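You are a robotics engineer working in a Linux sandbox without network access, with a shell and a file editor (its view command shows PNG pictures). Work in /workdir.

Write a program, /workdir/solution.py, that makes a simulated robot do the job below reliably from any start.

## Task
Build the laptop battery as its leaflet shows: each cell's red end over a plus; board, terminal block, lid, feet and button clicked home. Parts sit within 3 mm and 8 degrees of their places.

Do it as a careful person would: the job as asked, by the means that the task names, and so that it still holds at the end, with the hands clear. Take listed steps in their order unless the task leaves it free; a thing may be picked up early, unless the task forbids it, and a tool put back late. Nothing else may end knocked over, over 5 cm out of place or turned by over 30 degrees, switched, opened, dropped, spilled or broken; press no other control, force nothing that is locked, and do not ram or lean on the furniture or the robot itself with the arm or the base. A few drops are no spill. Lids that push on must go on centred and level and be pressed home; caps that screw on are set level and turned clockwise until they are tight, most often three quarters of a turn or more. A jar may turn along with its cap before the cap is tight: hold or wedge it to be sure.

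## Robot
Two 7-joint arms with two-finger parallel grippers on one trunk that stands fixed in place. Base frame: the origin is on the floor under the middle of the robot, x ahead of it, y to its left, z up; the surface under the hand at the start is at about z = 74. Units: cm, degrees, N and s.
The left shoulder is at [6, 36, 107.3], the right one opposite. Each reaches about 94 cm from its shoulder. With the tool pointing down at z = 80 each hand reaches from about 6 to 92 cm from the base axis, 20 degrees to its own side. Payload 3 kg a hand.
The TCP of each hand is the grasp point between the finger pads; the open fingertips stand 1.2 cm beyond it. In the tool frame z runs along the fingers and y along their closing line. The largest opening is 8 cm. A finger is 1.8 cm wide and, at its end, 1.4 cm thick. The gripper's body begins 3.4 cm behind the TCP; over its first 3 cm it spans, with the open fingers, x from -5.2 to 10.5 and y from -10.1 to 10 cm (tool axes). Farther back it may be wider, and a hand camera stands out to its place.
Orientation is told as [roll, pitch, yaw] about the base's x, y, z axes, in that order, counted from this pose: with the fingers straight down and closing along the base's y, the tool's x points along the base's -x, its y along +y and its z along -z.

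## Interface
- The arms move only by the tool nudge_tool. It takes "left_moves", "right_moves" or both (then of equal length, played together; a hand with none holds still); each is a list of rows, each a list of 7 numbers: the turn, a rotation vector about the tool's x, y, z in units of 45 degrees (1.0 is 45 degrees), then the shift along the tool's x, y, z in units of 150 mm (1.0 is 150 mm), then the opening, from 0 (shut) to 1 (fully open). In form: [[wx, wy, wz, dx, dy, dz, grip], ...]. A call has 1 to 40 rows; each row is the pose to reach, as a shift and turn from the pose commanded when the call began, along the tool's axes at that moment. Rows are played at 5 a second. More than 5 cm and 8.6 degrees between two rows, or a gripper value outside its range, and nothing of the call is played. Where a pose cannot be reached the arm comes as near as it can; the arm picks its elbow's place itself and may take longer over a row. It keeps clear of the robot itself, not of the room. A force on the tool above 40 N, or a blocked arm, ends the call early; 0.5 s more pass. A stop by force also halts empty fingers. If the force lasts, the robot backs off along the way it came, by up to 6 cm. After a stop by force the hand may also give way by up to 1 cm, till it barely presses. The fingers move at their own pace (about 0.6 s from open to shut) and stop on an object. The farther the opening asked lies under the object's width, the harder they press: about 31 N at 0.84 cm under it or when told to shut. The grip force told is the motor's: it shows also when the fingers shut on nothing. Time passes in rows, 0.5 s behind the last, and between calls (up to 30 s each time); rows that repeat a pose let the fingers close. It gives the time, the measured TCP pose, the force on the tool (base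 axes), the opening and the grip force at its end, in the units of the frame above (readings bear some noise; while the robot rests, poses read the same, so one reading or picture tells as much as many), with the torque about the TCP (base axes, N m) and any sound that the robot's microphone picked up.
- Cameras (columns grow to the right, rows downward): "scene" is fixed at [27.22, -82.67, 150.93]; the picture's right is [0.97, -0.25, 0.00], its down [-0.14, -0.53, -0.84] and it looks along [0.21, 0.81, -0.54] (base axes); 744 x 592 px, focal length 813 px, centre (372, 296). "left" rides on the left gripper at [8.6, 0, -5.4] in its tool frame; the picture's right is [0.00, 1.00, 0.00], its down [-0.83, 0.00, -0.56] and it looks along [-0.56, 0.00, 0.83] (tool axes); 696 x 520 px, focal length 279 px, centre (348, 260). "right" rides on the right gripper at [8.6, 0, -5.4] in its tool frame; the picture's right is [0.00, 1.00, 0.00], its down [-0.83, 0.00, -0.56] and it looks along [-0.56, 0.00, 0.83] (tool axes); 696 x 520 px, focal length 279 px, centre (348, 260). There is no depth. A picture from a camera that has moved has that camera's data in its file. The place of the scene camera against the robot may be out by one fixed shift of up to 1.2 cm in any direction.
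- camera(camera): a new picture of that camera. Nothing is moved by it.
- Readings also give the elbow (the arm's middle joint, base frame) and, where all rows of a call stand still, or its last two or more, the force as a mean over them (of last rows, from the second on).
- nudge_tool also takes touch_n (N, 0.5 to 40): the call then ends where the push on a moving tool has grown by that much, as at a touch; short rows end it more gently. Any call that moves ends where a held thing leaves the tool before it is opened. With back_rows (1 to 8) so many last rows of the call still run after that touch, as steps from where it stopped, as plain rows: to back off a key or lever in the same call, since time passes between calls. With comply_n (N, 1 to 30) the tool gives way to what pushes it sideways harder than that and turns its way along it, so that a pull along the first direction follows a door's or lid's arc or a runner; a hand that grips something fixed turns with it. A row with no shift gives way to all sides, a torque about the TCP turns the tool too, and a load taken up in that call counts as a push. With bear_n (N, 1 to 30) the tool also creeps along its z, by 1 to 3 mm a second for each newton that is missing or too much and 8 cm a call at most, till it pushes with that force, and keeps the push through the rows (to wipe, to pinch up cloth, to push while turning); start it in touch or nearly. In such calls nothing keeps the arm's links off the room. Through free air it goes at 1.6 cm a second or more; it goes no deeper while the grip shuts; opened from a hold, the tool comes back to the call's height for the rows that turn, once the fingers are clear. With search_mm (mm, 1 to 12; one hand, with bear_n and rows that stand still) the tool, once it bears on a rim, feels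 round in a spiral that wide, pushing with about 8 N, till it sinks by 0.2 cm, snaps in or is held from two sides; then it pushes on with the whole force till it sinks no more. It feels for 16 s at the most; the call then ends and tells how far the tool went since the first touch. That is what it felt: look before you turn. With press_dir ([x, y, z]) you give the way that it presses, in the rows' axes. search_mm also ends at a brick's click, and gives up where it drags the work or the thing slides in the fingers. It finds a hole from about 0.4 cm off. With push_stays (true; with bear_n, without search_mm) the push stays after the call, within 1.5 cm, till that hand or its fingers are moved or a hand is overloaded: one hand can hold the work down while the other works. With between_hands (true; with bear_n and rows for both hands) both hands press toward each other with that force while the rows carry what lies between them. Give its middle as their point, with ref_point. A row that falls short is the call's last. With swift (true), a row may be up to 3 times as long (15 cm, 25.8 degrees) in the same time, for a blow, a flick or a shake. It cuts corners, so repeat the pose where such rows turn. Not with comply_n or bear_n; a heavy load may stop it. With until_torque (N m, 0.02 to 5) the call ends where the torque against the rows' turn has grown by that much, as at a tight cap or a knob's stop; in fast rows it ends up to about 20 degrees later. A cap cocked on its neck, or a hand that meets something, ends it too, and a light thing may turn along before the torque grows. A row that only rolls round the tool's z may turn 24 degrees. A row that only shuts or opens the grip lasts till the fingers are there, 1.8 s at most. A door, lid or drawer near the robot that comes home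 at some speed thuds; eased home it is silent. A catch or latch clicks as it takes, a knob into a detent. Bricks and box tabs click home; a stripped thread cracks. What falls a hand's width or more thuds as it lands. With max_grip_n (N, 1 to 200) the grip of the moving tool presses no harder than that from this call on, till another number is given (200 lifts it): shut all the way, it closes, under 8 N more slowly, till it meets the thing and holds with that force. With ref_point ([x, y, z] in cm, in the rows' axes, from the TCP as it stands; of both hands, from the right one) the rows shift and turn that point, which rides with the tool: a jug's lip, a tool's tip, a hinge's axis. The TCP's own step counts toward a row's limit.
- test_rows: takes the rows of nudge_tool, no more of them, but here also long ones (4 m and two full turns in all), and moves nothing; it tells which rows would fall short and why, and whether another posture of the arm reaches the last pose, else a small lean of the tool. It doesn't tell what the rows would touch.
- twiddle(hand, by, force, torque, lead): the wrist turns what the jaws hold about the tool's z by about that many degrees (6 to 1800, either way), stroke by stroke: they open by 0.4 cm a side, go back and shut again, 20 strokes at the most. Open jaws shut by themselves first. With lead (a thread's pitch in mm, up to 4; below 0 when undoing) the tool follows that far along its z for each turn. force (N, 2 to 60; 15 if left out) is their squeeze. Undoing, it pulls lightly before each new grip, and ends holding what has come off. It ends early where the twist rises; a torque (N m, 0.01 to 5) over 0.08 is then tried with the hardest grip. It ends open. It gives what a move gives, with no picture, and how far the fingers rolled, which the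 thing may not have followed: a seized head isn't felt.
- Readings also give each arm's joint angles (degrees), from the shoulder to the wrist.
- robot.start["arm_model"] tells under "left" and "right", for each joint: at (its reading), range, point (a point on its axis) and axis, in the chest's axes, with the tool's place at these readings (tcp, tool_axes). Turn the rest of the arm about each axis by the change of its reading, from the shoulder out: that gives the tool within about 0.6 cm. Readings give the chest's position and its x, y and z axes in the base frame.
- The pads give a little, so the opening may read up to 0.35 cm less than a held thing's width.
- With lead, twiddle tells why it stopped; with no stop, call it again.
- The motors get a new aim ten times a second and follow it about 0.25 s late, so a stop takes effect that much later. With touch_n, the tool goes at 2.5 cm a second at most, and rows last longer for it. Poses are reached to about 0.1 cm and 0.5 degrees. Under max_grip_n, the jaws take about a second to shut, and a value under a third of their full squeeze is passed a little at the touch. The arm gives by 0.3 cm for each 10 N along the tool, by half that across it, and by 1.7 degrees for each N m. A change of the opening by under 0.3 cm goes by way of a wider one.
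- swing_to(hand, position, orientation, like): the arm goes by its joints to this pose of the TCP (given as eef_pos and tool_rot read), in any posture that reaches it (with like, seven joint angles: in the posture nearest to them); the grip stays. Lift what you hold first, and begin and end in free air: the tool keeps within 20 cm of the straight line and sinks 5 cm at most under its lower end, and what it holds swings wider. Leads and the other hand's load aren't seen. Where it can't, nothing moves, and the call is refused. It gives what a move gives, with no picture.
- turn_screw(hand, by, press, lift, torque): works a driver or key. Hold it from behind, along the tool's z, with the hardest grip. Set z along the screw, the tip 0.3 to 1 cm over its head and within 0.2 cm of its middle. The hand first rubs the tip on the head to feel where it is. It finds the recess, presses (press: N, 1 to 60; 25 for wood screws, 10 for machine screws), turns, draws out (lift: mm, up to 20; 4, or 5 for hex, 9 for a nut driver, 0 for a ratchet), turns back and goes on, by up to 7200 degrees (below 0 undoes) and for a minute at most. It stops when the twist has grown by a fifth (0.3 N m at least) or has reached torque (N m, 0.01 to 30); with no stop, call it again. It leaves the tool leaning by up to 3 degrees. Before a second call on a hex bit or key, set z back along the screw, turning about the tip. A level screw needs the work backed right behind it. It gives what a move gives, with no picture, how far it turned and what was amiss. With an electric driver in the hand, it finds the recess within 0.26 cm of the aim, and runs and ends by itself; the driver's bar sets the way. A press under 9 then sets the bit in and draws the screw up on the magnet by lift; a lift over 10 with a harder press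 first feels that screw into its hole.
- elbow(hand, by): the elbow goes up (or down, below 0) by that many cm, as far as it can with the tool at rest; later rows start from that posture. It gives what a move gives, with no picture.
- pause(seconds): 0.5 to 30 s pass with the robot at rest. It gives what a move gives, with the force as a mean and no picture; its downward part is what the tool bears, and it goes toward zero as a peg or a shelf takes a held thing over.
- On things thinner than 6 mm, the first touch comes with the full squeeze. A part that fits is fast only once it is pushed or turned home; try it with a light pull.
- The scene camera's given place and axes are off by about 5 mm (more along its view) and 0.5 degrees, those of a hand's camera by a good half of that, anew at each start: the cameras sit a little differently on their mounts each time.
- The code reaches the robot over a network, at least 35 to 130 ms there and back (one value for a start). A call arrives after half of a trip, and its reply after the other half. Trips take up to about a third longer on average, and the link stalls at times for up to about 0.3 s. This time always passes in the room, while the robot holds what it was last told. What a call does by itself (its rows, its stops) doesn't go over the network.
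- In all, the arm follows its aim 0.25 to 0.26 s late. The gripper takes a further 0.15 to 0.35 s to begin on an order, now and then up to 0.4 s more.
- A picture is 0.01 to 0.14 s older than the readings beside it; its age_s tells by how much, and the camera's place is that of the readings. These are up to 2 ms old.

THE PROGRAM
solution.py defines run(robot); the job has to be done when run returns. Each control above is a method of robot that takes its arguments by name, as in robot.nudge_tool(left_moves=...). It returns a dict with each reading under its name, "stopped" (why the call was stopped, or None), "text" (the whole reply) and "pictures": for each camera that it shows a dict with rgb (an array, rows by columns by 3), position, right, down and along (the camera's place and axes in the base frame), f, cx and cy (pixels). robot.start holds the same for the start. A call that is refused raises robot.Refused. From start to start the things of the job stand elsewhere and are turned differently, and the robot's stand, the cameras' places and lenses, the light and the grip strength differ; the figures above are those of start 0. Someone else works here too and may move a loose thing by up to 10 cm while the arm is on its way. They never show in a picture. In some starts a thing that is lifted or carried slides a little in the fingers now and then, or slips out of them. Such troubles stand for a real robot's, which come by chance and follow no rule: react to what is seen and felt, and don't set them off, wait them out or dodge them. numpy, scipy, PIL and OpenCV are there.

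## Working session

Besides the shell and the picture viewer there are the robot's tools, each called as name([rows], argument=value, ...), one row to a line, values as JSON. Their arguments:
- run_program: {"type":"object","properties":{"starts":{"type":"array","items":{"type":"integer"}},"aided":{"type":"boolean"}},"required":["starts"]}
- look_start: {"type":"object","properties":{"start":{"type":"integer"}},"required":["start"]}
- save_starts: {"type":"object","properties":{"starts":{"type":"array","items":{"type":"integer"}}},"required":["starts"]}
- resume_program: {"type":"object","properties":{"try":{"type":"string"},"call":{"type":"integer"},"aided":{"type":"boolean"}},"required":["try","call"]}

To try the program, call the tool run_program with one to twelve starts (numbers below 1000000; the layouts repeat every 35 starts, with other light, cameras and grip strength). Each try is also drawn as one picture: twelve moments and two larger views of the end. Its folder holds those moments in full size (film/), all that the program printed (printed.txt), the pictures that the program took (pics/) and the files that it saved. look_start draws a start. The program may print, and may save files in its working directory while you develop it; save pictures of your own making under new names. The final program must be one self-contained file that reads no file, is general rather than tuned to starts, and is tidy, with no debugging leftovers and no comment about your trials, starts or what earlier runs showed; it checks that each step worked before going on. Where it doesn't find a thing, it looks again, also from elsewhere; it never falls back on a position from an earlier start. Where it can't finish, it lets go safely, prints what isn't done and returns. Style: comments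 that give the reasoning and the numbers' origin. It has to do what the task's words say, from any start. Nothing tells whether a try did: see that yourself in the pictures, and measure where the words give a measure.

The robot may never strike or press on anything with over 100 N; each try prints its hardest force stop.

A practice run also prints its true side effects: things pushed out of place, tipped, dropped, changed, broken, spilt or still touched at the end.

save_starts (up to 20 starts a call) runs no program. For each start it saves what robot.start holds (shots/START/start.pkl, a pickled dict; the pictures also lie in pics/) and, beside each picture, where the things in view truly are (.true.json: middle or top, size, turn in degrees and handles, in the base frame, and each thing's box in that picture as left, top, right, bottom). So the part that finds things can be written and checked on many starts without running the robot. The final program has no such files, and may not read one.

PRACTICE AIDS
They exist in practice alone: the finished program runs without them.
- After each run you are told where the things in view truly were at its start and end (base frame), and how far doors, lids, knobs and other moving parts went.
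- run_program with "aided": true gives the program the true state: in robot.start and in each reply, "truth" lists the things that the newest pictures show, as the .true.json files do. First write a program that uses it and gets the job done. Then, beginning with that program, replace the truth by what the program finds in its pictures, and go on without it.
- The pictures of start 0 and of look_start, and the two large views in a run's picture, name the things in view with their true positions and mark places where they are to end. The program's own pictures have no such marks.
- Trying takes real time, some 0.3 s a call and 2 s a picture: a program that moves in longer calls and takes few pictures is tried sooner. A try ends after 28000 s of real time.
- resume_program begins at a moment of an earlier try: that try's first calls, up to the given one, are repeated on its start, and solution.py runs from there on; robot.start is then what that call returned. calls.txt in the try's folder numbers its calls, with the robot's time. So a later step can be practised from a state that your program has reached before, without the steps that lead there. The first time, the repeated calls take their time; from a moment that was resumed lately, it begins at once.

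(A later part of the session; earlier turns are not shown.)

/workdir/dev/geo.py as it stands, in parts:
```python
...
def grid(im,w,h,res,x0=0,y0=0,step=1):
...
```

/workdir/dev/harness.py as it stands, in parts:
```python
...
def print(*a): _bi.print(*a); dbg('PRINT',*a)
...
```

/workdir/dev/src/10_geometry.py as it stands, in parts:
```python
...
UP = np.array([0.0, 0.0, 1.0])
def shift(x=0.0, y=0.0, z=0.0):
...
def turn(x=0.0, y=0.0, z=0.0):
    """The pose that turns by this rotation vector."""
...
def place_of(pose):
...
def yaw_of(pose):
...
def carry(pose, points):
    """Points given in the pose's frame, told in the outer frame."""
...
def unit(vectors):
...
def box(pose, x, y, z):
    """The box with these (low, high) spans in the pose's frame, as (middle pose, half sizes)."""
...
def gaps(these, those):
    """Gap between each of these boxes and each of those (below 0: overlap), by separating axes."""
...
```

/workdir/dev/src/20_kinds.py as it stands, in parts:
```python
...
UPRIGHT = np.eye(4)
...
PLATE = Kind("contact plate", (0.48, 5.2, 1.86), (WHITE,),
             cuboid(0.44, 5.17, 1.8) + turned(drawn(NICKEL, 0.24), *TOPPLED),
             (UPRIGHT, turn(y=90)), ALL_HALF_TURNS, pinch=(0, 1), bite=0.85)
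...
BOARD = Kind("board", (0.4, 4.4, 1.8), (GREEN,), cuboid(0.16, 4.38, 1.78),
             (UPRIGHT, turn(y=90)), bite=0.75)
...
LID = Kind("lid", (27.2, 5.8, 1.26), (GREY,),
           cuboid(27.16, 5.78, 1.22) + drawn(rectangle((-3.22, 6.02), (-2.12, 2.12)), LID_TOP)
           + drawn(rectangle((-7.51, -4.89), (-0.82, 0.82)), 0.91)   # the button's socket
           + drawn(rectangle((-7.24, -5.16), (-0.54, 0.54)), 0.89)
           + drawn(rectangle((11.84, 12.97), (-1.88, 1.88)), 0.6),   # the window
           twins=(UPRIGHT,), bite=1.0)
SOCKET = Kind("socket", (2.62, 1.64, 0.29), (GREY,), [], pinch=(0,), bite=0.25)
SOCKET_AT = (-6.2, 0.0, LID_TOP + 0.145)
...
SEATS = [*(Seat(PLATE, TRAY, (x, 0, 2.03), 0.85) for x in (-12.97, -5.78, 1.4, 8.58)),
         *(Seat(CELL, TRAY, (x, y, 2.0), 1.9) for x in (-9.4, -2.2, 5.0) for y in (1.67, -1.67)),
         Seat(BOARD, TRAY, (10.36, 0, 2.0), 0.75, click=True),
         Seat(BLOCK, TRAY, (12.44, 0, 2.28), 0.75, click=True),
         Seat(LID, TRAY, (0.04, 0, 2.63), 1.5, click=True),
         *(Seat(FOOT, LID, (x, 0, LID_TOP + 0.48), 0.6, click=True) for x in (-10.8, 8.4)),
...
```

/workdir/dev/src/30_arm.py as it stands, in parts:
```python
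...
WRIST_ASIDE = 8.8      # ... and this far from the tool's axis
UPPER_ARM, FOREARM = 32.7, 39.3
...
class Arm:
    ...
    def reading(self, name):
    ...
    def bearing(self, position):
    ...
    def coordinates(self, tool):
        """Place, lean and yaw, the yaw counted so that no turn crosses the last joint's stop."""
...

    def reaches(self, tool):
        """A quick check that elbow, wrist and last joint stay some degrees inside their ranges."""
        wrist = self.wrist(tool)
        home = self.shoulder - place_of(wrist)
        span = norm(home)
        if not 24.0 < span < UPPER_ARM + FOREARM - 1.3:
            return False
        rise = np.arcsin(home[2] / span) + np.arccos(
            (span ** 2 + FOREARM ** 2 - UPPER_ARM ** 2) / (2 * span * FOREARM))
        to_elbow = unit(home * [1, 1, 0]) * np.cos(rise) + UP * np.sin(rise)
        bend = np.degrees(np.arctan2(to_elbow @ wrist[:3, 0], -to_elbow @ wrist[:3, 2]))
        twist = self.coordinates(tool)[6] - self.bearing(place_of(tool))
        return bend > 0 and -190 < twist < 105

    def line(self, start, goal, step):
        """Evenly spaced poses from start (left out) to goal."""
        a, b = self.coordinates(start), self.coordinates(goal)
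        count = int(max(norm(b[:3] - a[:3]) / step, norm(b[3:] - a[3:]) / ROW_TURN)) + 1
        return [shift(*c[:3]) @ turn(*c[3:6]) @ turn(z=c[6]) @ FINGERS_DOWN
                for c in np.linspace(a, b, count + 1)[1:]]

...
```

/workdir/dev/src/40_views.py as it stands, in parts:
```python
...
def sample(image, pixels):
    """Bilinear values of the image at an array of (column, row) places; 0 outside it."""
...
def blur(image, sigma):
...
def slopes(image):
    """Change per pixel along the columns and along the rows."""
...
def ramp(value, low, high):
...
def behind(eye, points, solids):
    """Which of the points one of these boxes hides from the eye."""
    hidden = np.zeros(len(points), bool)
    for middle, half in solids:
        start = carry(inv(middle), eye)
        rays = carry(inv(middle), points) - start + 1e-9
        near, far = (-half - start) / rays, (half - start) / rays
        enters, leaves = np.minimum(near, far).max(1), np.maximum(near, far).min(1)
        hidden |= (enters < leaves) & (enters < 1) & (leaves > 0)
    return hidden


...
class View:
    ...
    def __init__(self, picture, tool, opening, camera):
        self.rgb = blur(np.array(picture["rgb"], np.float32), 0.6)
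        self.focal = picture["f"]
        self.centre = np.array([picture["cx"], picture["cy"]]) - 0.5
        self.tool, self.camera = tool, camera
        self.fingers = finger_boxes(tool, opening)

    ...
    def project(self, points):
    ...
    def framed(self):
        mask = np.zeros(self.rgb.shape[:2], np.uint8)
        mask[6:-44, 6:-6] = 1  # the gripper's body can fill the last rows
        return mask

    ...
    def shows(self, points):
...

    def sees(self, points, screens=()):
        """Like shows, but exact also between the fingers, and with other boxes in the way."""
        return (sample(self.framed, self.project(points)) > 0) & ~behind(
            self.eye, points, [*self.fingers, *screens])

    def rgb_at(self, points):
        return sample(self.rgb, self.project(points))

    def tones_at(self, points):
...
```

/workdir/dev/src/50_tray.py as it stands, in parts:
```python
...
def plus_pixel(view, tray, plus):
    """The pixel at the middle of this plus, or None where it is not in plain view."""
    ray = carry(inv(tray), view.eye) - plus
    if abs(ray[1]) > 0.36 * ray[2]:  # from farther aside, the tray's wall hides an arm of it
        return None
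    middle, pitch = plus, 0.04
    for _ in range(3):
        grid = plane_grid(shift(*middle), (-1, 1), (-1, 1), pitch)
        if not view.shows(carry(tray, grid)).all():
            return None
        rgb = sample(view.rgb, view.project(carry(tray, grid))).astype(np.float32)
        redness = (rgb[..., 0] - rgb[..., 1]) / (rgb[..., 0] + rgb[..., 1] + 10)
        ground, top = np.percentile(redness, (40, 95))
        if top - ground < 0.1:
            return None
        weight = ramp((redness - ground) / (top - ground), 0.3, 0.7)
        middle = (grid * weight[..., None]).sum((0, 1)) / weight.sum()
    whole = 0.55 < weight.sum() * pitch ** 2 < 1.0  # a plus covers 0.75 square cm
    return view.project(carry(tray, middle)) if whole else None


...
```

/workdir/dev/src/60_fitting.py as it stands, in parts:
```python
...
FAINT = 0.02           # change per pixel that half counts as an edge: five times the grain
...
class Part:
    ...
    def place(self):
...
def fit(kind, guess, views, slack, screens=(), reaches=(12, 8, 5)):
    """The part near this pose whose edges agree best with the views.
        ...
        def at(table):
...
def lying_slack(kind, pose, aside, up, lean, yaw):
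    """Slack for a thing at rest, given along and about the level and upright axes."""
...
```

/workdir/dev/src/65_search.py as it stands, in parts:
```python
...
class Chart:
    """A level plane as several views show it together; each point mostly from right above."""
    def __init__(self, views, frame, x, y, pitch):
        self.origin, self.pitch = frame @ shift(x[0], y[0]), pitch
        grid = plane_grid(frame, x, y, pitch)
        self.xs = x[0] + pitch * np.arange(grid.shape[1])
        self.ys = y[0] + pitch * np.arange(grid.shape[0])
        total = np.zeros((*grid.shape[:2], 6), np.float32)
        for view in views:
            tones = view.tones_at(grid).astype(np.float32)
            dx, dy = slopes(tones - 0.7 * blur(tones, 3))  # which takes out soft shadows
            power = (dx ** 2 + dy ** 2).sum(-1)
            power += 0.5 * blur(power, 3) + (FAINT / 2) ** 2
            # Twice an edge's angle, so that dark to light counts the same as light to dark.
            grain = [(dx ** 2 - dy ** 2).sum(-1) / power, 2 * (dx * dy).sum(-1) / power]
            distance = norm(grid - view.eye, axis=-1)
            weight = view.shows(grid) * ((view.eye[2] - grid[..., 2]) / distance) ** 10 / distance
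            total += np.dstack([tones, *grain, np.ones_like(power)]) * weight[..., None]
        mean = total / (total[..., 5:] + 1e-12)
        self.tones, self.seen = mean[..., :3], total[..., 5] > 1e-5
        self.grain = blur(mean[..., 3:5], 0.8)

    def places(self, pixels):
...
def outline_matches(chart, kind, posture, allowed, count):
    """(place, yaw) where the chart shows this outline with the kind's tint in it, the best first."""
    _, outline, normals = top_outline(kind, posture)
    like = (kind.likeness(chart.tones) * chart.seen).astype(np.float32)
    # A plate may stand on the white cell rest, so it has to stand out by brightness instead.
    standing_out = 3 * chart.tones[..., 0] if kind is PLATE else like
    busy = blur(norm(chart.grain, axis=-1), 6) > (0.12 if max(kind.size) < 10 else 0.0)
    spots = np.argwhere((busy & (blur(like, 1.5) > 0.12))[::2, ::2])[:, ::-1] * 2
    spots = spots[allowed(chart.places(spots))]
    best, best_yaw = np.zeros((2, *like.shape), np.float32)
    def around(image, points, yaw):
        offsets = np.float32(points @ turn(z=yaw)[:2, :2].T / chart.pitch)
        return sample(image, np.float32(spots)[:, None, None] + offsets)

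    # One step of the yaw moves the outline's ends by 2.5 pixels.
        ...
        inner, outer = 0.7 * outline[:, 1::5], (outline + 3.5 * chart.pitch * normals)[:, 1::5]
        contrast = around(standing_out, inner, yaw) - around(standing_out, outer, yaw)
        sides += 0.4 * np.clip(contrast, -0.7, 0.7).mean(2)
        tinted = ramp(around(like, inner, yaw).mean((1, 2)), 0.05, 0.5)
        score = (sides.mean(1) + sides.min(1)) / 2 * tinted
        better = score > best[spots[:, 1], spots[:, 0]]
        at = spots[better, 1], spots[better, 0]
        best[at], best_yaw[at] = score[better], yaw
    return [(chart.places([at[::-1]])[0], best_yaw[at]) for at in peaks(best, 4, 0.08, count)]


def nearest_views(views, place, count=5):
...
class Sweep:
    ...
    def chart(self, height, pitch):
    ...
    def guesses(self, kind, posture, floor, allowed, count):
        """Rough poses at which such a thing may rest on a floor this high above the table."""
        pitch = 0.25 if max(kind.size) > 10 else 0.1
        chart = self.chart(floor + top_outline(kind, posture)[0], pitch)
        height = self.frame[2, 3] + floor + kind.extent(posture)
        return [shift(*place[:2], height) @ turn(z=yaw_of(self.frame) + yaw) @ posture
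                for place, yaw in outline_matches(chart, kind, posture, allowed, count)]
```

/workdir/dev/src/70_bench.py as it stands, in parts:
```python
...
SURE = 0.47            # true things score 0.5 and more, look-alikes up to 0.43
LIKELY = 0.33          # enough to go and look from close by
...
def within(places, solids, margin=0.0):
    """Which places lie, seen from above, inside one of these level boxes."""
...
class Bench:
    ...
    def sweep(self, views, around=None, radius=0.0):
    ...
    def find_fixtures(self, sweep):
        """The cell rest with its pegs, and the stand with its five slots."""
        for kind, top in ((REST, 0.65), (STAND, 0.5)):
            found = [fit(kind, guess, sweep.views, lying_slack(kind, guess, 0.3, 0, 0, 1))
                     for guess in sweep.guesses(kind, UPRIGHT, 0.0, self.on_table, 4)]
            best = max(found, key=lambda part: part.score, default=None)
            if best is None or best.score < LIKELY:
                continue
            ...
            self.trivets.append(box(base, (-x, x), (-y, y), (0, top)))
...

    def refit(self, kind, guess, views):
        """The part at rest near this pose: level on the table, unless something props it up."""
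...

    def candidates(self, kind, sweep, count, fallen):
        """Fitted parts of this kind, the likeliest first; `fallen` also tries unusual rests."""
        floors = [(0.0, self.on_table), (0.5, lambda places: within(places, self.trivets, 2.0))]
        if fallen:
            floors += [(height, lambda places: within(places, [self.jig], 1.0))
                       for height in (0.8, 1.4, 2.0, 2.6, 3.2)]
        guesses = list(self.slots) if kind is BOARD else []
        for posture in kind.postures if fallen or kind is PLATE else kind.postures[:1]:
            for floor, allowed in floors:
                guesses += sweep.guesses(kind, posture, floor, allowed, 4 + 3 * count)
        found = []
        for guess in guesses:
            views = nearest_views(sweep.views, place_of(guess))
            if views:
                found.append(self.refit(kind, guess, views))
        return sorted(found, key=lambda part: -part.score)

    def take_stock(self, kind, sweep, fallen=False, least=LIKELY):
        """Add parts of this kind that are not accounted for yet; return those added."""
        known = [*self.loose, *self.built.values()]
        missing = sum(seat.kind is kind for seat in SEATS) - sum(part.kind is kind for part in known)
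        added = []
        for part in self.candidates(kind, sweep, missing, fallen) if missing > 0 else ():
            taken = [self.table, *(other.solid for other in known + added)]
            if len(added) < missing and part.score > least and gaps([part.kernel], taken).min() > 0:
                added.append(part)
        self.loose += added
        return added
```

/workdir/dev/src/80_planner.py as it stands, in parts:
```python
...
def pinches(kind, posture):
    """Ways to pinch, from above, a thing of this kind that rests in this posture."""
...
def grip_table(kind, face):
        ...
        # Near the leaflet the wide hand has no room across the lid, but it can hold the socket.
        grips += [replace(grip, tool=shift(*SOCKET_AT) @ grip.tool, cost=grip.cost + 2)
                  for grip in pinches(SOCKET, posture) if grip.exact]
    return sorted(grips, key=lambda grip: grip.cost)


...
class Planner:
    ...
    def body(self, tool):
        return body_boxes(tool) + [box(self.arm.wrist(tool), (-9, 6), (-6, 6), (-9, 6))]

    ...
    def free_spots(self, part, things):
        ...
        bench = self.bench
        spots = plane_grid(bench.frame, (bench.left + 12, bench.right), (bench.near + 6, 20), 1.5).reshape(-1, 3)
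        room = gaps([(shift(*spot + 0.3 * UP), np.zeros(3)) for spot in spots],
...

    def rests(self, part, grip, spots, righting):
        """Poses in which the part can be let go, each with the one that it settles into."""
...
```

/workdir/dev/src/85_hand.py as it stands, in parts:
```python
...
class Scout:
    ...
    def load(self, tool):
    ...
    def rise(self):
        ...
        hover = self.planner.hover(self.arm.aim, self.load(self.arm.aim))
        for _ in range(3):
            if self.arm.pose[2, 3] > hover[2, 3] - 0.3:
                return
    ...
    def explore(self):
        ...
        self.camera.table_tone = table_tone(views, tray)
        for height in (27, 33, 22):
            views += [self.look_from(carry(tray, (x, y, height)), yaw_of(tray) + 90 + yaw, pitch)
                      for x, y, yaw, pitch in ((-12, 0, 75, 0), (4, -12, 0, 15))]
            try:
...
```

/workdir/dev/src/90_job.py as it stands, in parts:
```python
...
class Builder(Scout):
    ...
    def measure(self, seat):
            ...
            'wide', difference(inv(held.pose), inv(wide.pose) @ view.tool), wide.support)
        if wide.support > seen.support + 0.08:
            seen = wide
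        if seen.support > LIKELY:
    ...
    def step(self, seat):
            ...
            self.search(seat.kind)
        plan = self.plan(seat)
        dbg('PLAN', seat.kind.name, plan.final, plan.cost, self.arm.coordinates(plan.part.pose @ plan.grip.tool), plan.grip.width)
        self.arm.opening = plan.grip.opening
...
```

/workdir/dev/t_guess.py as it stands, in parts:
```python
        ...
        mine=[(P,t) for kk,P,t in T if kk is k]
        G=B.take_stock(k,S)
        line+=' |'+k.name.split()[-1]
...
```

```bash
cd /workdir && L=runs/012_start4/log.txt; n=$(grep -n 'PLAN cell False 12.08' $L | cut -d: -f1); sed -n "$n,$((n+30))p" $L | grep -v '  truth' | cut -c1-210;  n=$(grep -n 'PLAN lid True 2.72' $L | cut -d: -f1); sed -n "$n,$((n+32))p" $L | grep -v 'truth.*\(cell\|plate\)' | cut -c1-210; python - <<'EOF'
import numpy as np
print(np.load('runs/012_start4/cal.npz')['tray'][:3,3])
EOF
```

```text
PLAN cell False 12.08 [  28.72   38.94   75.64   -1.28   24.97    0.   -176.73] 6.5
  . 321 t640  [28.73, 39.19, 80.44] [-0.2, -25.4, -176.8] F [0.5, 0.0, -0.5] w 7.89 q [-24, 0, 17, 169, -3, 37, -181] e 37   
  . 322 pic 71
CONFIRM cell [ 0.06  0.04  0.04 -0.   -0.37 -0.2 ] 0.77 0.91
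  . 323 t642  [28.75, 38.84, 77.53] [-0.2, -24.8, -176.9] F [0.3, -0.2, 1.0] w 7.89 q [-24, 8, 16, 168, -9, 30, -177] e 39   
  . 324 t643  [28.74, 38.83, 77.55] [-0.7, -24.8, -176.6] F [-0.4, 0.0, -0.4] w 7.89 q [-24, 8, 15, 168, -10, 30, -176] e 39   
  . 325 t644  [28.74, 38.93, 77.45] [-0.7, -24.8, -176.6] F [0.1, -0.2, 0.2] w 7.89 q [-24, 8, 15, 168, -10, 30, -176] e 39   
  . 326 t646  [28.62, 38.94, 77.46] [-0.4, -25.1, -176.7] F [0.1, 0.5, -0.4] w 7.89 q [-24, 8, 15, 168, -9, 30, -176] e 39   
  . 327 t649 {'touch_n': 4.0} [28.68, 39.08, 75.72] [-0.4, -25.1, -176.8] F [0.3, -0.4, -0.6] w 7.89 q [-23, 13, 13, 166, -14, 27, -173] e 40   |  cell [0.3 0.1 0.8] tilt 0
  . 328 t652  [28.68, 39.08, 75.73] [-0.3, -25.1, -176.8] F [-0.4, -0.5, -0.8] w 6.41 q [-23, 13, 13, 167, -14, 27, -174] e 40   |  cell [ 0.3 -0.   0.8] tilt 1
  . 329 t654  [28.73, 38.97, 80.7] [-0.4, -25.1, -176.7] F [-0.1, 0.0, 0.1] w 6.41 q [-24, -1, 18, 169, -2, 37, -181] e 37   |  cell [ 0.2 -0.   0.8] tilt 1
  . 330 t659  [67.83, 42.19, 80.8] [0.2, -25.0, -27.2] F [0.6, 0.0, -0.5] w 6.41 q [-21, 34, 18, 121, 40, 6, -74] e 42   |  cell [ 0.2 -0.1  0.8] tilt 1
  . 331 pic 72
HELD cell [0.27 0.02 0.79] [-0.07 -0.02  0.03  0.04  0.34  0.07] 0.84 wide [-0.08 -0.02  0.03  0.04  0.46  0.07] 0.84
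  . 332 t661  [67.88, 42.18, 76.39] [0.1, -24.9, -26.7] F [-0.6, 0.4, -0.8] w 6.41 q [-23, 41, 20, 118, 40, 2, -76] e 44   |  cell [ 0.2 -0.   0.8] tilt 1
  . 333 t664 {'touch_n': 4.0} [68.0, 42.09, 75.72] [0.2, -25.0, -27.0] F [0.3, 0.0, -0.6] w 6.41 q [-23, 43, 20, 118, 40, 2, -77] e 44  {'the left forearm leant on something, up to 21 N': ''} |  cell [0.3 0.1 0
  . 334 t666  [68.01, 42.16, 75.66] [0.2, -24.9, -27.2] F [-0.6, -0.3, 0.0] w 7.64 q [-23, 43, 20, 118, 40, 2, -77] e 44  {'the left forearm leant on something, up to 23 N': ''} |  cell [0.3 0.1 0.7] tilt 0
  . 335 t667  [67.91, 42.08, 75.71] [0.1, -24.8, -27.0] F [0.3, 0.3, -1.0] w 7.64 q [-23, 42, 20, 118, 40, 2, -77] e 44 in row 2 (left hand): the arm was blocked (forearm on something outside); the commanded po
PRINT cell: the hand did not rise (stopped in row 2 (left hand): the arm was blocked (forearm on something outside); the commanded pose is now the measured one)
  . 336 t669  [67.88, 42.21, 80.36] [0.0, -24.8, -27.0] F [0.4, -0.9, -0.8] w 7.64 q [-21, 35, 18, 121, 39, 6, -73] e 42  {'the left forearm leant on something, up to 7 N': ''} 
  . 337 t673  [36.75, -8.54, 90.98] [-0.1, 12.0, 0.0] F [0.1, 0.7, -0.2] w 7.98 q [52, 15, 1, 123, 12, 50, 44] e 23   
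  . 338 pic 73
  . 339 t676  [52.11, -8.24, 90.91] [-0.1, 12.0, 0.0] F [0.0, 1.0, -0.6] w 7.98 q [46, 31, -4, 98, 12, 61, 35] e 20   
  . 340 pic 74
  . 341 t678  [69.31, -8.48, 92.6] [0.1, 0.2, 0.5] F [-0.9, 0.2, -0.4] w 7.98 q [40, 52, -8, 60, 6, 68, 33] e 18   
  . 342 pic 75
  . 343 t681  [68.28, 8.3, 90.92] [-0.2, 12.0, 0.0] F [0.6, -0.7, 0.2] w 7.98 q [30, 40, -9, 82, 11, 70, 17] e 24   
  . 344 pic 76
  . 345 t684  [51.81, 8.18, 90.94] [0.2, 12.0, 0.2] F [0.3, -0.1, -1.4] w 7.98 q [37, 16, -7, 121, 10, 54, 23] e 27   
PLAN lid True 2.72 [  60.7    -3.43   76.56   -0.09   -0.12    0.   -174.74] 2.62
  . 423 t833  [60.64, -3.44, 80.08] [0.2, 0.2, -174.9] F [0.2, 0.8, -0.9] w 4.02 q [26, 43, 11, 97, -11, 40, -132] e 22   
  . 424 pic 94
CONFIRM lid [-0.01  0.01  0.01  0.01 -0.19 -0.  ] 0.8 0.93
  . 425 t834  [60.57, -3.55, 78.04] [0.2, 0.2, -174.9] F [0.1, 0.8, -0.5] w 4.02 q [26, 46, 10, 96, -12, 39, -132] e 22   
  . 426 t836  [60.72, -3.44, 78.02] [-0.3, 0.3, -174.9] F [0.3, -0.4, 0.5] w 4.02 q [27, 46, 10, 96, -12, 39, -132] e 22   
  . 427 t839 {'touch_n': 4.0} [60.65, -3.52, 76.58] [0.0, -0.2, -174.4] F [-0.3, -0.7, -0.1] w 4.02 q [27, 48, 10, 95, -12, 38, -131] e 22   
  . 428 t840  [60.67, -3.48, 76.56] [0.0, -0.2, -174.4] F [0.2, 0.7, -0.1] w 2.54 q [27, 48, 10, 95, -12, 38, -131] e 22   
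  . 429 t842  [60.67, -3.39, 81.57] [0.0, -0.1, -174.4] F [-0.3, 0.2, -0.3] w 2.54 q [25, 42, 12, 97, -11, 42, -132] e 23   
  . 430 t847  [51.73, 10.64, 81.59] [0.1, 0.2, -43.8] F [0.1, -0.7, -0.4] w 2.54 q [45, 23, -15, 132, 13, 26, -24] e 24   
  . 431 t850  [48.66, 15.45, 81.57] [0.0, -0.5, 0.4] F [-0.1, 0.1, -0.9] w 2.54 q [52, 19, -23, 142, 19, 22, 12] e 24   
  . 432 pic 95
HELD lid [0.03 0.01 1.93] [-0.01 -0.01  0.01  0.01  0.28 -0.24] 0.41 wide [-0.   -0.01  0.   -0.    0.29 -0.24] 0.41
  . 433 t852  [48.83, 15.41, 80.38] [-0.1, 0.0, 0.4] F [0.0, -0.2, -0.4] w 2.54 q [52, 21, -23, 141, 23, 21, 10] e 24   
  . 434 t853  [48.83, 15.43, 80.37] [-0.1, 0.0, 0.4] F [0.5, 0.1, -0.2] w 2.54 q [52, 21, -23, 141, 23, 21, 10] e 24   
  . 435 t854  [48.73, 15.53, 80.27] [-0.1, 0.0, 0.4] F [0.2, -0.5, -0.4] w 2.54 q [52, 21, -22, 141, 23, 21, 10] e 24   
  . 436 t855  [48.74, 15.43, 80.35] [-0.1, 0.0, 0.4] F [-0.3, -0.4, -0.4] w 2.54 q [52, 21, -23, 141, 23, 21, 10] e 24   
  . 437 t856  [48.83, 15.44, 80.28] [-0.1, 0.1, 0.4] F [0.0, 0.0, -0.8] w 2.54 q [52, 21, -22, 141, 23, 21, 10] e 24   
  . 438 t858  [48.73, 15.45, 80.27] [0.0, 0.0, -0.1] F [0.1, -0.2, -0.7] w 2.54 q [52, 21, -22, 141, 23, 21, 9] e 23   
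  . 439 t860 {'touch_n': 4.0} [48.8, 15.51, 79.28] [0.5, 0.0, 0.3] F [-0.4, 0.0, 0.8] w 2.54 q [51, 23, -22, 140, 23, 20, 9] e 23 in row 9 (left hand): the force on the tool changed by as much as was asked; the
LOWERED lid 0.72 []
  . 440 t878 {'bear_n': 8, 'search_mm': 3} [48.91, 15.57, 79.27] [0.7, 0.2, -0.5] F [-3.5, 1.6, 7.3] w 2.54 q [50, 23, -21, 140, 21, 20, 10] e 23  {'the left tool went since the first touch': [0.07, 0.08, -0.01
SEARCHED 0.71 []
  . 441 t879  [48.96, 15.56, 81.31] [0.8, 0.3, -0.5] F [-1.1, -0.1, -0.6] w 2.54 q [52, 20, -23, 141, 18, 23, 12] e 24   
  . 442 t880  [48.94, 15.59, 81.61] [0.4, 0.3, -0.5] F [0.2, -0.4, -0.4] w 2.54 q [51, 19, -23, 141, 18, 23, 12] e 24   
  . 443 pic 96
HELD lid [0.04 0.03 1.9 ] [-0.01 -0.01  0.03  0.37 -0.07  0.28] 0.45 wide [-0.   -0.01  0.03  0.33 -0.07  0.24] 0.44
  . 444 t882  [48.83, 15.61, 80.26] [-0.3, 0.0, -0.1] F [-0.3, -0.2, -0.5] w 2.54 q [50, 21, -21, 141, 22, 21, 10] e 24   
  . 445 t884  [48.78, 15.56, 80.24] [-0.4, 0.0, -0.1] F [0.1, -0.2, -0.5] w 2.54 q [49, 21, -21, 141, 22, 21, 10] e 24   
  . 446 t886 {'touch_n': 4.0} [48.7, 15.53, 79.38] [-0.1, -0.2, 0.0] F [0.2, -0.1, 1.8] w 2.54 q [49, 22, -20, 141, 22, 20, 9] e 24 in row 9 (left hand): the force on the tool changed by as much as was asked; t
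LOWERED lid 0.86 []
[48.6987309  15.54390428 73.9565678 ]
```

```bash
cd /workdir && python - <<'EOF'
p='dev/src/65_search.py'; s=open(p).read()
a=s.index("        total = np.zeros((*grid.shape[:2], 6)"); b=s.index("        mean = total /")
s=s[:a]+'''        total = np.zeros((*grid.shape[:2], 6), np.float32)
        rough = np.array([view.worth(grid[::10, ::10]) for view in views])
        for view, matters in zip(views, rough > 0.15 * rough.max(0)):
            if not matters.any():
                continue
            patch = tuple(slice(max(10 * at.min() - 10, 0), 10 * at.max() + 11) for at in matters.nonzero())
            tones = view.tones_at(grid[patch]).astype(np.float32)
            dx, dy = slopes(tones - 0.7 * blur(tones, 3))  # which takes out soft shadows
            xx, yy, xy = (np.einsum("ijk,ijk->ij", a, b) for a, b in ((dx, dx), (dy, dy), (dx, dy)))
            power = xx + yy + 0.5 * blur(xx + yy, 3) + (FAINT / 2) ** 2
            # Twice an edge's angle, so that dark to light counts the same as light to dark.
            layers = np.dstack([tones, (xx - yy) / power, 2 * xy / power, np.ones_like(power)])
            total[patch] += layers * view.worth(grid[patch])[..., None]
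'''+s[b:]
s=s.replace('''    """(place, yaw) where the chart shows this outline with the kind's tint in it, the best first."""''','''    """(score, place, yaw) where the chart shows this outline with the kind's tint in it."""''')
s=s.replace("return [(chart.places([at[::-1]])[0], best_yaw[at]) for","return [(best[at], chart.places([at[::-1]])[0], best_yaw[at]) for")
s=s.replace('''"""Rough poses at which such a thing may rest on a floor this high above the table."""''','''"""(score, rough pose) where such a thing may rest on a floor this high above the table."""''')
s=s.replace('''        return [shift(*place[:2], height) @ turn(z=yaw_of(self.frame) + yaw) @ posture
                for place, yaw in''','''        return [(score, shift(*place[:2], height) @ turn(z=yaw_of(self.frame) + yaw) @ posture)
                for score, place, yaw in''')
open(p,'w').write(s)
p='dev/src/40_views.py'; s=open(p).read()
s=s.replace('''    def sees(self, points, screens=()):''','''    def worth(self, points):
        """How much it tells about these points of a level plane: most where it looks straight down."""
        rays = np.float32(self.eye - points)
        distance = np.sqrt(np.einsum("...i,...i", rays, rays))
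        return self.shows(points) * (rays[..., 2] / distance) ** 10 / distance

    def sees(self, points, screens=()):''')
s=s.replace('''    hidden = np.zeros(len(points), bool)
    for middle, half in solids:
        start = carry(inv(middle), eye)
        rays = carry(inv(middle), points) - start + 1e-9
        near, far = (-half - start) / rays, (half - start) / rays
        enters, leaves = np.minimum(near, far).max(1), np.maximum(near, far).min(1)
        hidden |= (enters < leaves) & (enters < 1) & (leaves > 0)
    return hidden
''','''    middles, halves = (np.array(column) for column in zip(*solids))
    into = inv(middles)[:, :3]
    start = into @ np.append(eye, 1)
    rays = into[..., :3] @ (points - eye).T + 1e-9
    near, far = (-halves - start)[..., None] / rays, (halves - start)[..., None] / rays
    enters, leaves = np.minimum(near, far).max(1), np.maximum(near, far).min(1)
    return ((enters < leaves) & (enters < 1) & (leaves > 0)).any(0)
''')
open(p,'w').write(s)
p='dev/src/70_bench.py'; s=open(p).read()
s=s.replace("for guess in sweep.guesses(kind, UPRIGHT, 0.0, self.on_table, 4)]","for _, guess in sweep.guesses(kind, UPRIGHT, 0.0, self.on_table, 3)]")
s=s.replace("found = [fit(kind, guess, sweep.views, lying_slack(kind, guess, 0.3, 0, 0, 1))","found = [fit(kind, guess, nearest_views(sweep.views, place_of(guess)),\n                         lying_slack(kind, guess, 0.3, 0, 0, 1))")
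a=s.index("    def candidates(self")
s=s[:a]+'''    def candidates(self, kind, sweep, count, fallen):
        """The best fit at each likely spot, the likeliest first; `fallen` also tries unusual rests."""
        floors = [(0.0, self.on_table), (0.5, lambda places: within(places, self.trivets, 2.0))]
        if fallen:
            floors += [(height, lambda places: within(places, [self.jig], 1.0))
                       for height in (0.8, 1.4, 2.0, 2.6, 3.2)]
        guesses = [(1.0, slot) for slot in self.slots] if kind is BOARD else []
        for posture in kind.postures if fallen or kind is PLATE else kind.postures[:1]:
            for floor, allowed in floors:
                guesses += sweep.guesses(kind, posture, floor, allowed, 4 + 3 * count)
        guesses = [pose for _, pose in sorted(guesses, key=lambda guess: -guess[0])]
        while guesses:
            spot = place_of(guesses[0])
            here = [norm((place_of(guess) - spot)[:2]) < 1.5 for guess in guesses]
            views = nearest_views(sweep.views, spot)
            if views:
                fits = [self.refit(kind, guess, views) for guess in itertools.compress(guesses, here)]
                yield max(fits, key=lambda part: part.score)
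            guesses = [guess for guess, tried in zip(guesses, here) if not tried]

    def missing(self, kind):
        known = [*self.loose, *self.built.values()]
        return sum(seat.kind is kind for seat in SEATS) - sum(part.kind is kind for part in known)

    def admit(self, part, least):
        taken = [self.table, *(other.solid for other in [*self.loose, *self.built.values()])]
        if self.missing(part.kind) and part.score > least and gaps([part.kernel], taken).min() > 0:
            self.loose.append(part)

    def take_stock(self, kind, sweep, fallen=False, least=LIKELY):
        """Add the parts of this kind that are not accounted for; return whether all are now."""
        count, doubtful = self.missing(kind), []
        for part in itertools.islice(self.candidates(kind, sweep, count, fallen), count and 8 + 4 * count):
            self.admit(part, SURE)
            doubtful.append(part)
            if not self.missing(kind):
                break
        for part in sorted(doubtful, key=lambda part: -part.score):
            self.admit(part, least)
        return not self.missing(kind)


'''
open(p,'w').write(s)
EOF
OMP_NUM_THREADS=1 python dev/t_mem.py | cut -c1-150 | head -36
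```

```text
imports 93 MB 0.4 s
views 18 203 MB 0.7 s
bench 204 MB 1.0 s
fixtures 213 MB 3.2 s
lid 213 MB 4.7 s
cell 279 MB 7.9 s
terminal block 312 MB 9.0 s
button 323 MB 9.4 s
board 323 MB 9.9 s
foot 331 MB 10.6 s
contact plate 346 MB 14.8 s
dict_keys([(0.5, 0.25), (1.5, 0.25), (2.0, 0.25), (1.0, 0.1), (1.5, 0.1), (2.5, 0.1), (3.0, 0.1), (2.0, 0.1), (0.5, 0.1)])
Tue Dec 22 15:50:52 2026    out/prof

         1379697 function calls (1379683 primitive calls) in 13.528 seconds

   Ordered by: cumulative time
   List reduced from 326 to 22 due to restriction <22>

   ncalls  tottime  percall  cumtime  percall filename:lineno(function)
        1    0.000    0.000   13.528   13.528 {built-in method builtins.exec}
        1    0.001    0.001   13.528   13.528 <string>:1(<module>)
        1    0.000    0.000   13.527   13.527 /workdir/dev/t_mem.py:8(main)
        7    0.000    0.000   11.143    1.592 /workdir/dev/src/70_bench.py:168(take_stock)
       27    0.001    0.000   11.139    0.413 /workdir/dev/src/70_bench.py:139(candidates)
       18    0.001    0.000    9.586    0.533 /workdir/dev/src/65_search.py:108(guesses)
       18    0.244    0.014    7.436    0.413 /workdir/dev/src/65_search.py:46(outline_matches)
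     2464    3.312    0.001    5.681    0.002 /workdir/dev/src/65_search.py:57(around)
       63    0.739    0.012    3.583    0.057 /workdir/dev/src/60_fitting.py:74(fit)
       36    0.002    0.000    3.098    0.086 /workdir/dev/src/70_bench.py:124(refit)
     7423    0.069    0.000    2.958    0.000 /workdir/dev/src/40_views.py:8(sample)
       10    0.166    0.017    2.192    0.219 /workdir/dev/src/65_search.py:8(__init__)
       18    0.001    0.000    2.139    0.119 /workdir/dev/src/65_search.py:102(chart)
        1    0.000    0.000    2.090    2.090 /workdir/dev/src/70_bench.py:107(find_fixtures)
     7423    1.999    0.000    1.999    0.000 {remap}
      936    0.213    0.000    1.988    0.002 /workdir/dev/src/60_fitting.py:49(edge_evidence)
```

```bash
cd /workdir && python - <<'EOF'
p='dev/src/65_search.py'; s=open(p).read()
s=s.replace('''        mean = total / (total[..., 5:] + 1e-12)
        self.tones, self.seen = mean[..., :3], total[..., 5] > 1e-5
        self.grain = blur(mean[..., 3:5], 0.8)
''','''        weight = total[..., 5:] + 1e-12
        self.tones, self.seen = total[..., :3] / weight, weight[..., 0] > 1e-5
        self.grain = blur(total[..., 3:5] / weight, 0.8)
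''')
s=s.replace('''        offsets = np.float32(points @ turn(z=yaw)[:2, :2].T / chart.pitch)
        return sample(image, np.float32(spots)[:, None, None] + offsets)
''','''        offsets = np.rint(points @ turn(z=yaw)[:2, :2].T / chart.pitch).astype(int)
        strides = (1, like.shape[1])
        index = (spots @ strides)[:, None, None] + offsets @ strides
        return image.reshape(like.size, *image.shape[2:]).take(index, axis=0, mode="clip")
''')
open(p,'w').write(s)
p='dev/src/40_views.py'; s=open(p).read()
s=s.replace('''        self.rgb = blur(np.array(picture["rgb"], np.float32), 0.6)
''','''        self.fine_rgb = blur(np.array(picture["rgb"], np.uint16) * 256, 0.6)
''')
s=s.replace("return sample(self.rgb, self.project(points))","return sample(self.fine_rgb, self.project(points)) / np.float32(256)")
s=s.replace("self.rgb.shape","self.fine_rgb.shape")
open(p,'w').write(s)
p='dev/src/50_tray.py'; s=open(p).read()
s=s.replace("rgb = sample(view.rgb, view.project(carry(tray, grid))).astype(np.float32)","rgb = view.rgb_at(carry(tray, grid))")
open(p,'w').write(s)
p='dev/t_guess.py'; s=open(p).read()
s=s.replace("G=B.take_stock(k,S)","B.take_stock(k,S); G=[p for p in B.loose if p.kind is k]")
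open(p,'w').write(s)
EOF
grep -n '\.rgb\b' dev/src/*.py; OMP_NUM_THREADS=1 python dev/t_mem.py | cut -c1-150 | head -11; export OMP_NUM_THREADS=1; python dev/t_guess.py 0 > out/g0.txt & python dev/t_guess.py 1 > out/g1.txt; wait; cat out/g0.txt out/g1.txt
```

```text
imports 93 MB 0.4 s
views 18 159 MB 0.7 s
bench 173 MB 1.0 s
fixtures 173 MB 2.0 s
lid 174 MB 2.6 s
cell 230 MB 5.4 s
terminal block 257 MB 6.3 s
button 264 MB 6.8 s
board 264 MB 7.3 s
foot 264 MB 7.6 s
contact plate 280 MB 9.4 s
 0 -40.5 30.1 -24.0 fx2 |lid .82 |cell .74 .70 .74 .73 .72 .70 |block .58 |button .68 |board .77 |foot .75 .66 |plate .62 .62 .57 .60 8
2 an edge of the table is not in view
 2 -40.1 30.1 -24.4 fx2 |lid .80 |cell .72 .63 .66 .67 .72 .72 |block .60 |button .62 |board .70 |foot .67 .68 |plate .53 .52 .58 .51 7
5 an edge of the table is not in view
 5 -40.3 30.0 -24.4 fx2 |lid .82 |cell .76 .76 .79 .77 .75 .80 |block .73 |button .73 |board .83 |foot .77 .78 |plate .64 .66 .70 .64 8
 9 -40.5 30.0 -24.0 fx2 |lid .74 |cell .74 .70 .71 .63 .63 .69 |block .48 |button .62 |board .66 |foot .74 .60 |plate .57 .51 .54 .54 8
12 -40.6 30.0 -23.9 fx2 |lid .82 |cell .67 .77 .71 .70 .70 .67 |block .63 |button .68 |board .79 |foot .68 .75 |plate .57 .62 .61 .65 9
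21 -40.4 30.1 -24.1 fx2 |lid .84 |cell .71 .77 .80 .75 .73 .75 |block .69 |button .72 |board .80 |foot .72 .73 |plate .61 .63 .66 .66 10
31 -40.4 30.1 -23.9 fx2 |lid .84 |cell .77 .75 .70 .75 .72 .74 |block .75 |button .73 |board .77 |foot .73 .71 |plate .50 .54 .62 .60 8
1 an edge of the table is not in view
 1 -40.3 30.1 -24.4 fx2 |lid .80 |cell .74 .74 .73 .76 .73 .75 |block .69 |button .69 |board .78 |foot .72 .75 |plate .65 .60 .69 .59 8
 3 -40.4 30.1 -24.3 fx2 |lid .82 |cell .71 .80 .74 .78 .74 .75 |block .66 |button .66 |board .71 |foot .73 .71 |plate .65 .65 .74 .60 8
8 an edge of the table is not in view
 8 -40.1 30.0 -24.0 fx2 |lid .73 |cell .60 .63 .68 .55 .66 .71 |block .56 |button .61 |board .64 |foot .55 .56 |plate .50 .57 .53 .51 8
10 -40.4 30.0 -23.9 fx2 |lid .84 |cell .75 .71 .75 .75 .74 .69 |block .73 |button .65 |board .70 |foot .66 .71 |plate .55 .56 .71 .56 7
17 an edge of the table is not in view
17 -40.4 30.0 -24.0 fx2 |lid .80 |cell .68 .71 .72 .70 .73 .70 |block .57 |button .61 |board .78 |foot .71 .69 |plate .62 .61 .66 .59 9
25 -40.3 30.1 -24.1 fx2 |lid .82 |cell .76 .73 .76 .77 .77 .76 |block .71 |button .65 |board .78 |foot .70 .71 |plate .69 .62 .65 .63 8
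```

```bash
cd /workdir && cat > dev/t_edge.py <<'EOF'
exec(open('dev/load.py').read())
tray,V=load('runs/012_start4',range(10))
for n in (8,10):
    chart = Chart(V[:n], tray, (-55, 45), (-35, 34), 0.25)
    across = np.percentile(chart.grain[abs(chart.ys) < 20, :, 0], 30, axis=0)
    along = np.percentile(-chart.grain[:, abs(chart.xs) < 24, 0], 30, axis=1)
    print([(x,round(float(a),2)) for x,a in zip(chart.xs.tolist(),across) if a>0.1],[(x,round(float(a),2)) for x,a in zip(chart.ys.tolist(),along) if a>0.1])
    im=np.clip(128+90*chart.tones[...,0],0,255).astype(np.uint8)[::-1]; g=np.clip(128+128*chart.grain[...,0],0,255).astype(np.uint8)[::-1]
    cv2.imwrite('out/e%d.png'%n,np.hstack([im,g]))
cv2.imwrite('out/a.png',np.vstack([cv2.imread('out/e8.png'),cv2.imread('out/e10.png'),np.hstack([cv2.resize(V[k].raw,(401,300)) for k in (6,7)])]))
EOF
python dev/t_edge.py
```

```text
[(-42.25, 0.16), (-42.0, 0.23), (-41.75, 0.23), (-41.5, 0.23), (-41.25, 0.23), (-41.0, 0.25), (-40.75, 0.36), (-40.5, 0.58), (-40.25, 0.59), (-40.0, 0.43), (-39.75, 0.47), (-39.5, 0.45), (-39.25, 0.3), (-39.0, 0.17), (29.5, 0.24), (29.75, 0.59), (30.0, 0.67), (30.25, 0.63), (30.5, 0.35), (30.75, 0.11)] [(-23.5, 0.15), (-23.25, 0.16), (-23.0, 0.12), (-4.75, 0.13), (-4.5, 0.13), (4.25, 0.1), (4.5, 0.12), (4.75, 0.13), (5.0, 0.18), (5.25, 0.15), (19.75, 0.14), (20.0, 0.24), (20.25, 0.3), (20.5, 0.29), (20.75, 0.28), (21.0, 0.19), (21.25, 0.11)]
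[(-42.25, 0.12), (-42.0, 0.23), (-41.75, 0.27), (-41.5, 0.27), (-41.25, 0.29), (-41.0, 0.33), (-40.75, 0.47), (-40.5, 0.63), (-40.25, 0.56), (-40.0, 0.42), (-39.75, 0.4), (-39.5, 0.43), (-39.25, 0.35), (-39.0, 0.27), (-38.75, 0.19), (29.5, 0.27), (29.75, 0.61), (30.0, 0.68), (30.25, 0.63), (30.5, 0.34), (30.75, 0.11)] [(-24.75, 0.16), (-24.5, 0.32), (-24.25, 0.6), (-24.0, 0.65), (-23.75, 0.32), (-23.5, 0.21), (-23.25, 0.18), (-23.0, 0.12), (-4.75, 0.12), (-4.5, 0.11), (4.25, 0.1), (5.0, 0.19), (5.25, 0.16), (19.75, 0.14), (20.0, 0.23), (20.25, 0.3), (20.5, 0.3), (20.75, 0.25), (21.0, 0.16)]
```

View /workdir/out/a.png

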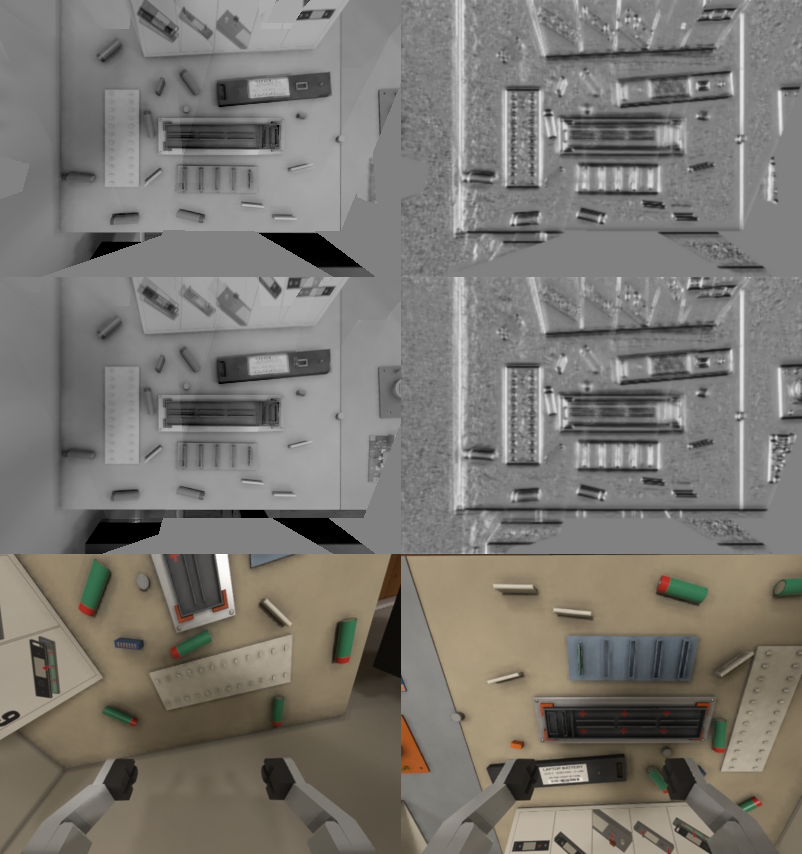

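```bash
cd /workdir && python - <<'EOF'
p='dev/src/85_hand.py'; s=open(p).read()
s=s.replace("for height in (27, 33, 22):","for height in (29, 33, 24):").replace("(4, -12, 0, 15))]","(4, -15, 0, 18))]")
open(p,'w').write(s)

p='dev/src/30_arm.py'; s=open(p).read()
a=s.index("    def reaches(self, tool):"); b=s.index("    def line(self")
s=s[:a]+'''    def bend(self, wrist):
        """The angle from the forearm to the tool, with the elbow up; below 0 if out of reach."""
        home = self.shoulder - place_of(wrist)
        span = norm(home)
        if not 24.0 < span < UPPER_ARM + FOREARM - 1.3:
            return -1.0
        rise = np.arcsin(home[2] / span) + np.arccos(
            (span ** 2 + FOREARM ** 2 - UPPER_ARM ** 2) / (2 * span * FOREARM))
        to_elbow = unit(home * [1, 1, 0]) * np.cos(rise) + UP * np.sin(rise)
        return np.degrees(np.arctan2(to_elbow @ wrist[:3, 0], -to_elbow @ wrist[:3, 2]))

    def reaches(self, tool):
        """A quick check that elbow, wrist and last joint stay some degrees inside their ranges."""
        twist = self.coordinates(tool)[6] - self.bearing(place_of(tool))
        return self.bend(self.wrist(tool)) > 0 and -190 < twist < 105

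    def wrist_box(self, tool):
        """A nearly straight wrist may swing out to either side of the tool."""
        wrist = self.wrist(tool)
        half = 6 + WRIST_ASIDE * (1 - ramp(self.bend(wrist), 15, 40))
        return box(wrist, (-9, 6), (-half, half), (-9, 6))

    def raise_elbow(self):
        """Each turn of the hand lets the elbow drift aside; on top it is farthest from the wall."""
        elbow, hand = self.reading("elbow"), place_of(self.pose)
        if abs(np.cross(unit((hand - self.shoulder) * [1, 1, 0]), elbow - self.shoulder)[2]) > 4:
            self.reply = self.robot.elbow(hand=self.side, by=10)
            self.aim = self.pose

'''+s[b:]
open(p,'w').write(s)

p='dev/src/80_planner.py'; s=open(p).read()
s=s.replace("[box(self.arm.wrist(tool), (-9, 6), (-6, 6), (-9, 6))]","[self.arm.wrist_box(tool)]")
s=s.replace("(bench.left + 12, bench.right)","(bench.left + 20, bench.right)")
s=s.replace("""        grips += [replace(grip, tool=shift(*SOCKET_AT) @ grip.tool, cost=grip.cost + 2)
                  for grip in pinches(SOCKET, posture) if grip.exact]
""","""        grips += [replace(grip, tool=shift(*SOCKET_AT) @ grip.tool, cost=grip.cost + 2)
                  for grip in pinches(SOCKET, posture) if grip.exact]
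""")
open(p,'w').write(s)

p='dev/src/90_job.py'; s=open(p).read()
s=s.replace("""        if wide.support > seen.support + 0.08:
""","""        if wide.support > seen.support + 0.2:
""")
s=s.replace("""        plan = self.plan(seat)
""","""        self.arm.raise_elbow()
        plan = self.plan(seat)
""")
s=s.replace("for _ in range(3):\n            if self.insert","for _ in range(1 if seat.kind is LID else 3):\n            if self.insert")
open(p,'w').write(s)
EOF
./mk
```

```text
(no output)
```

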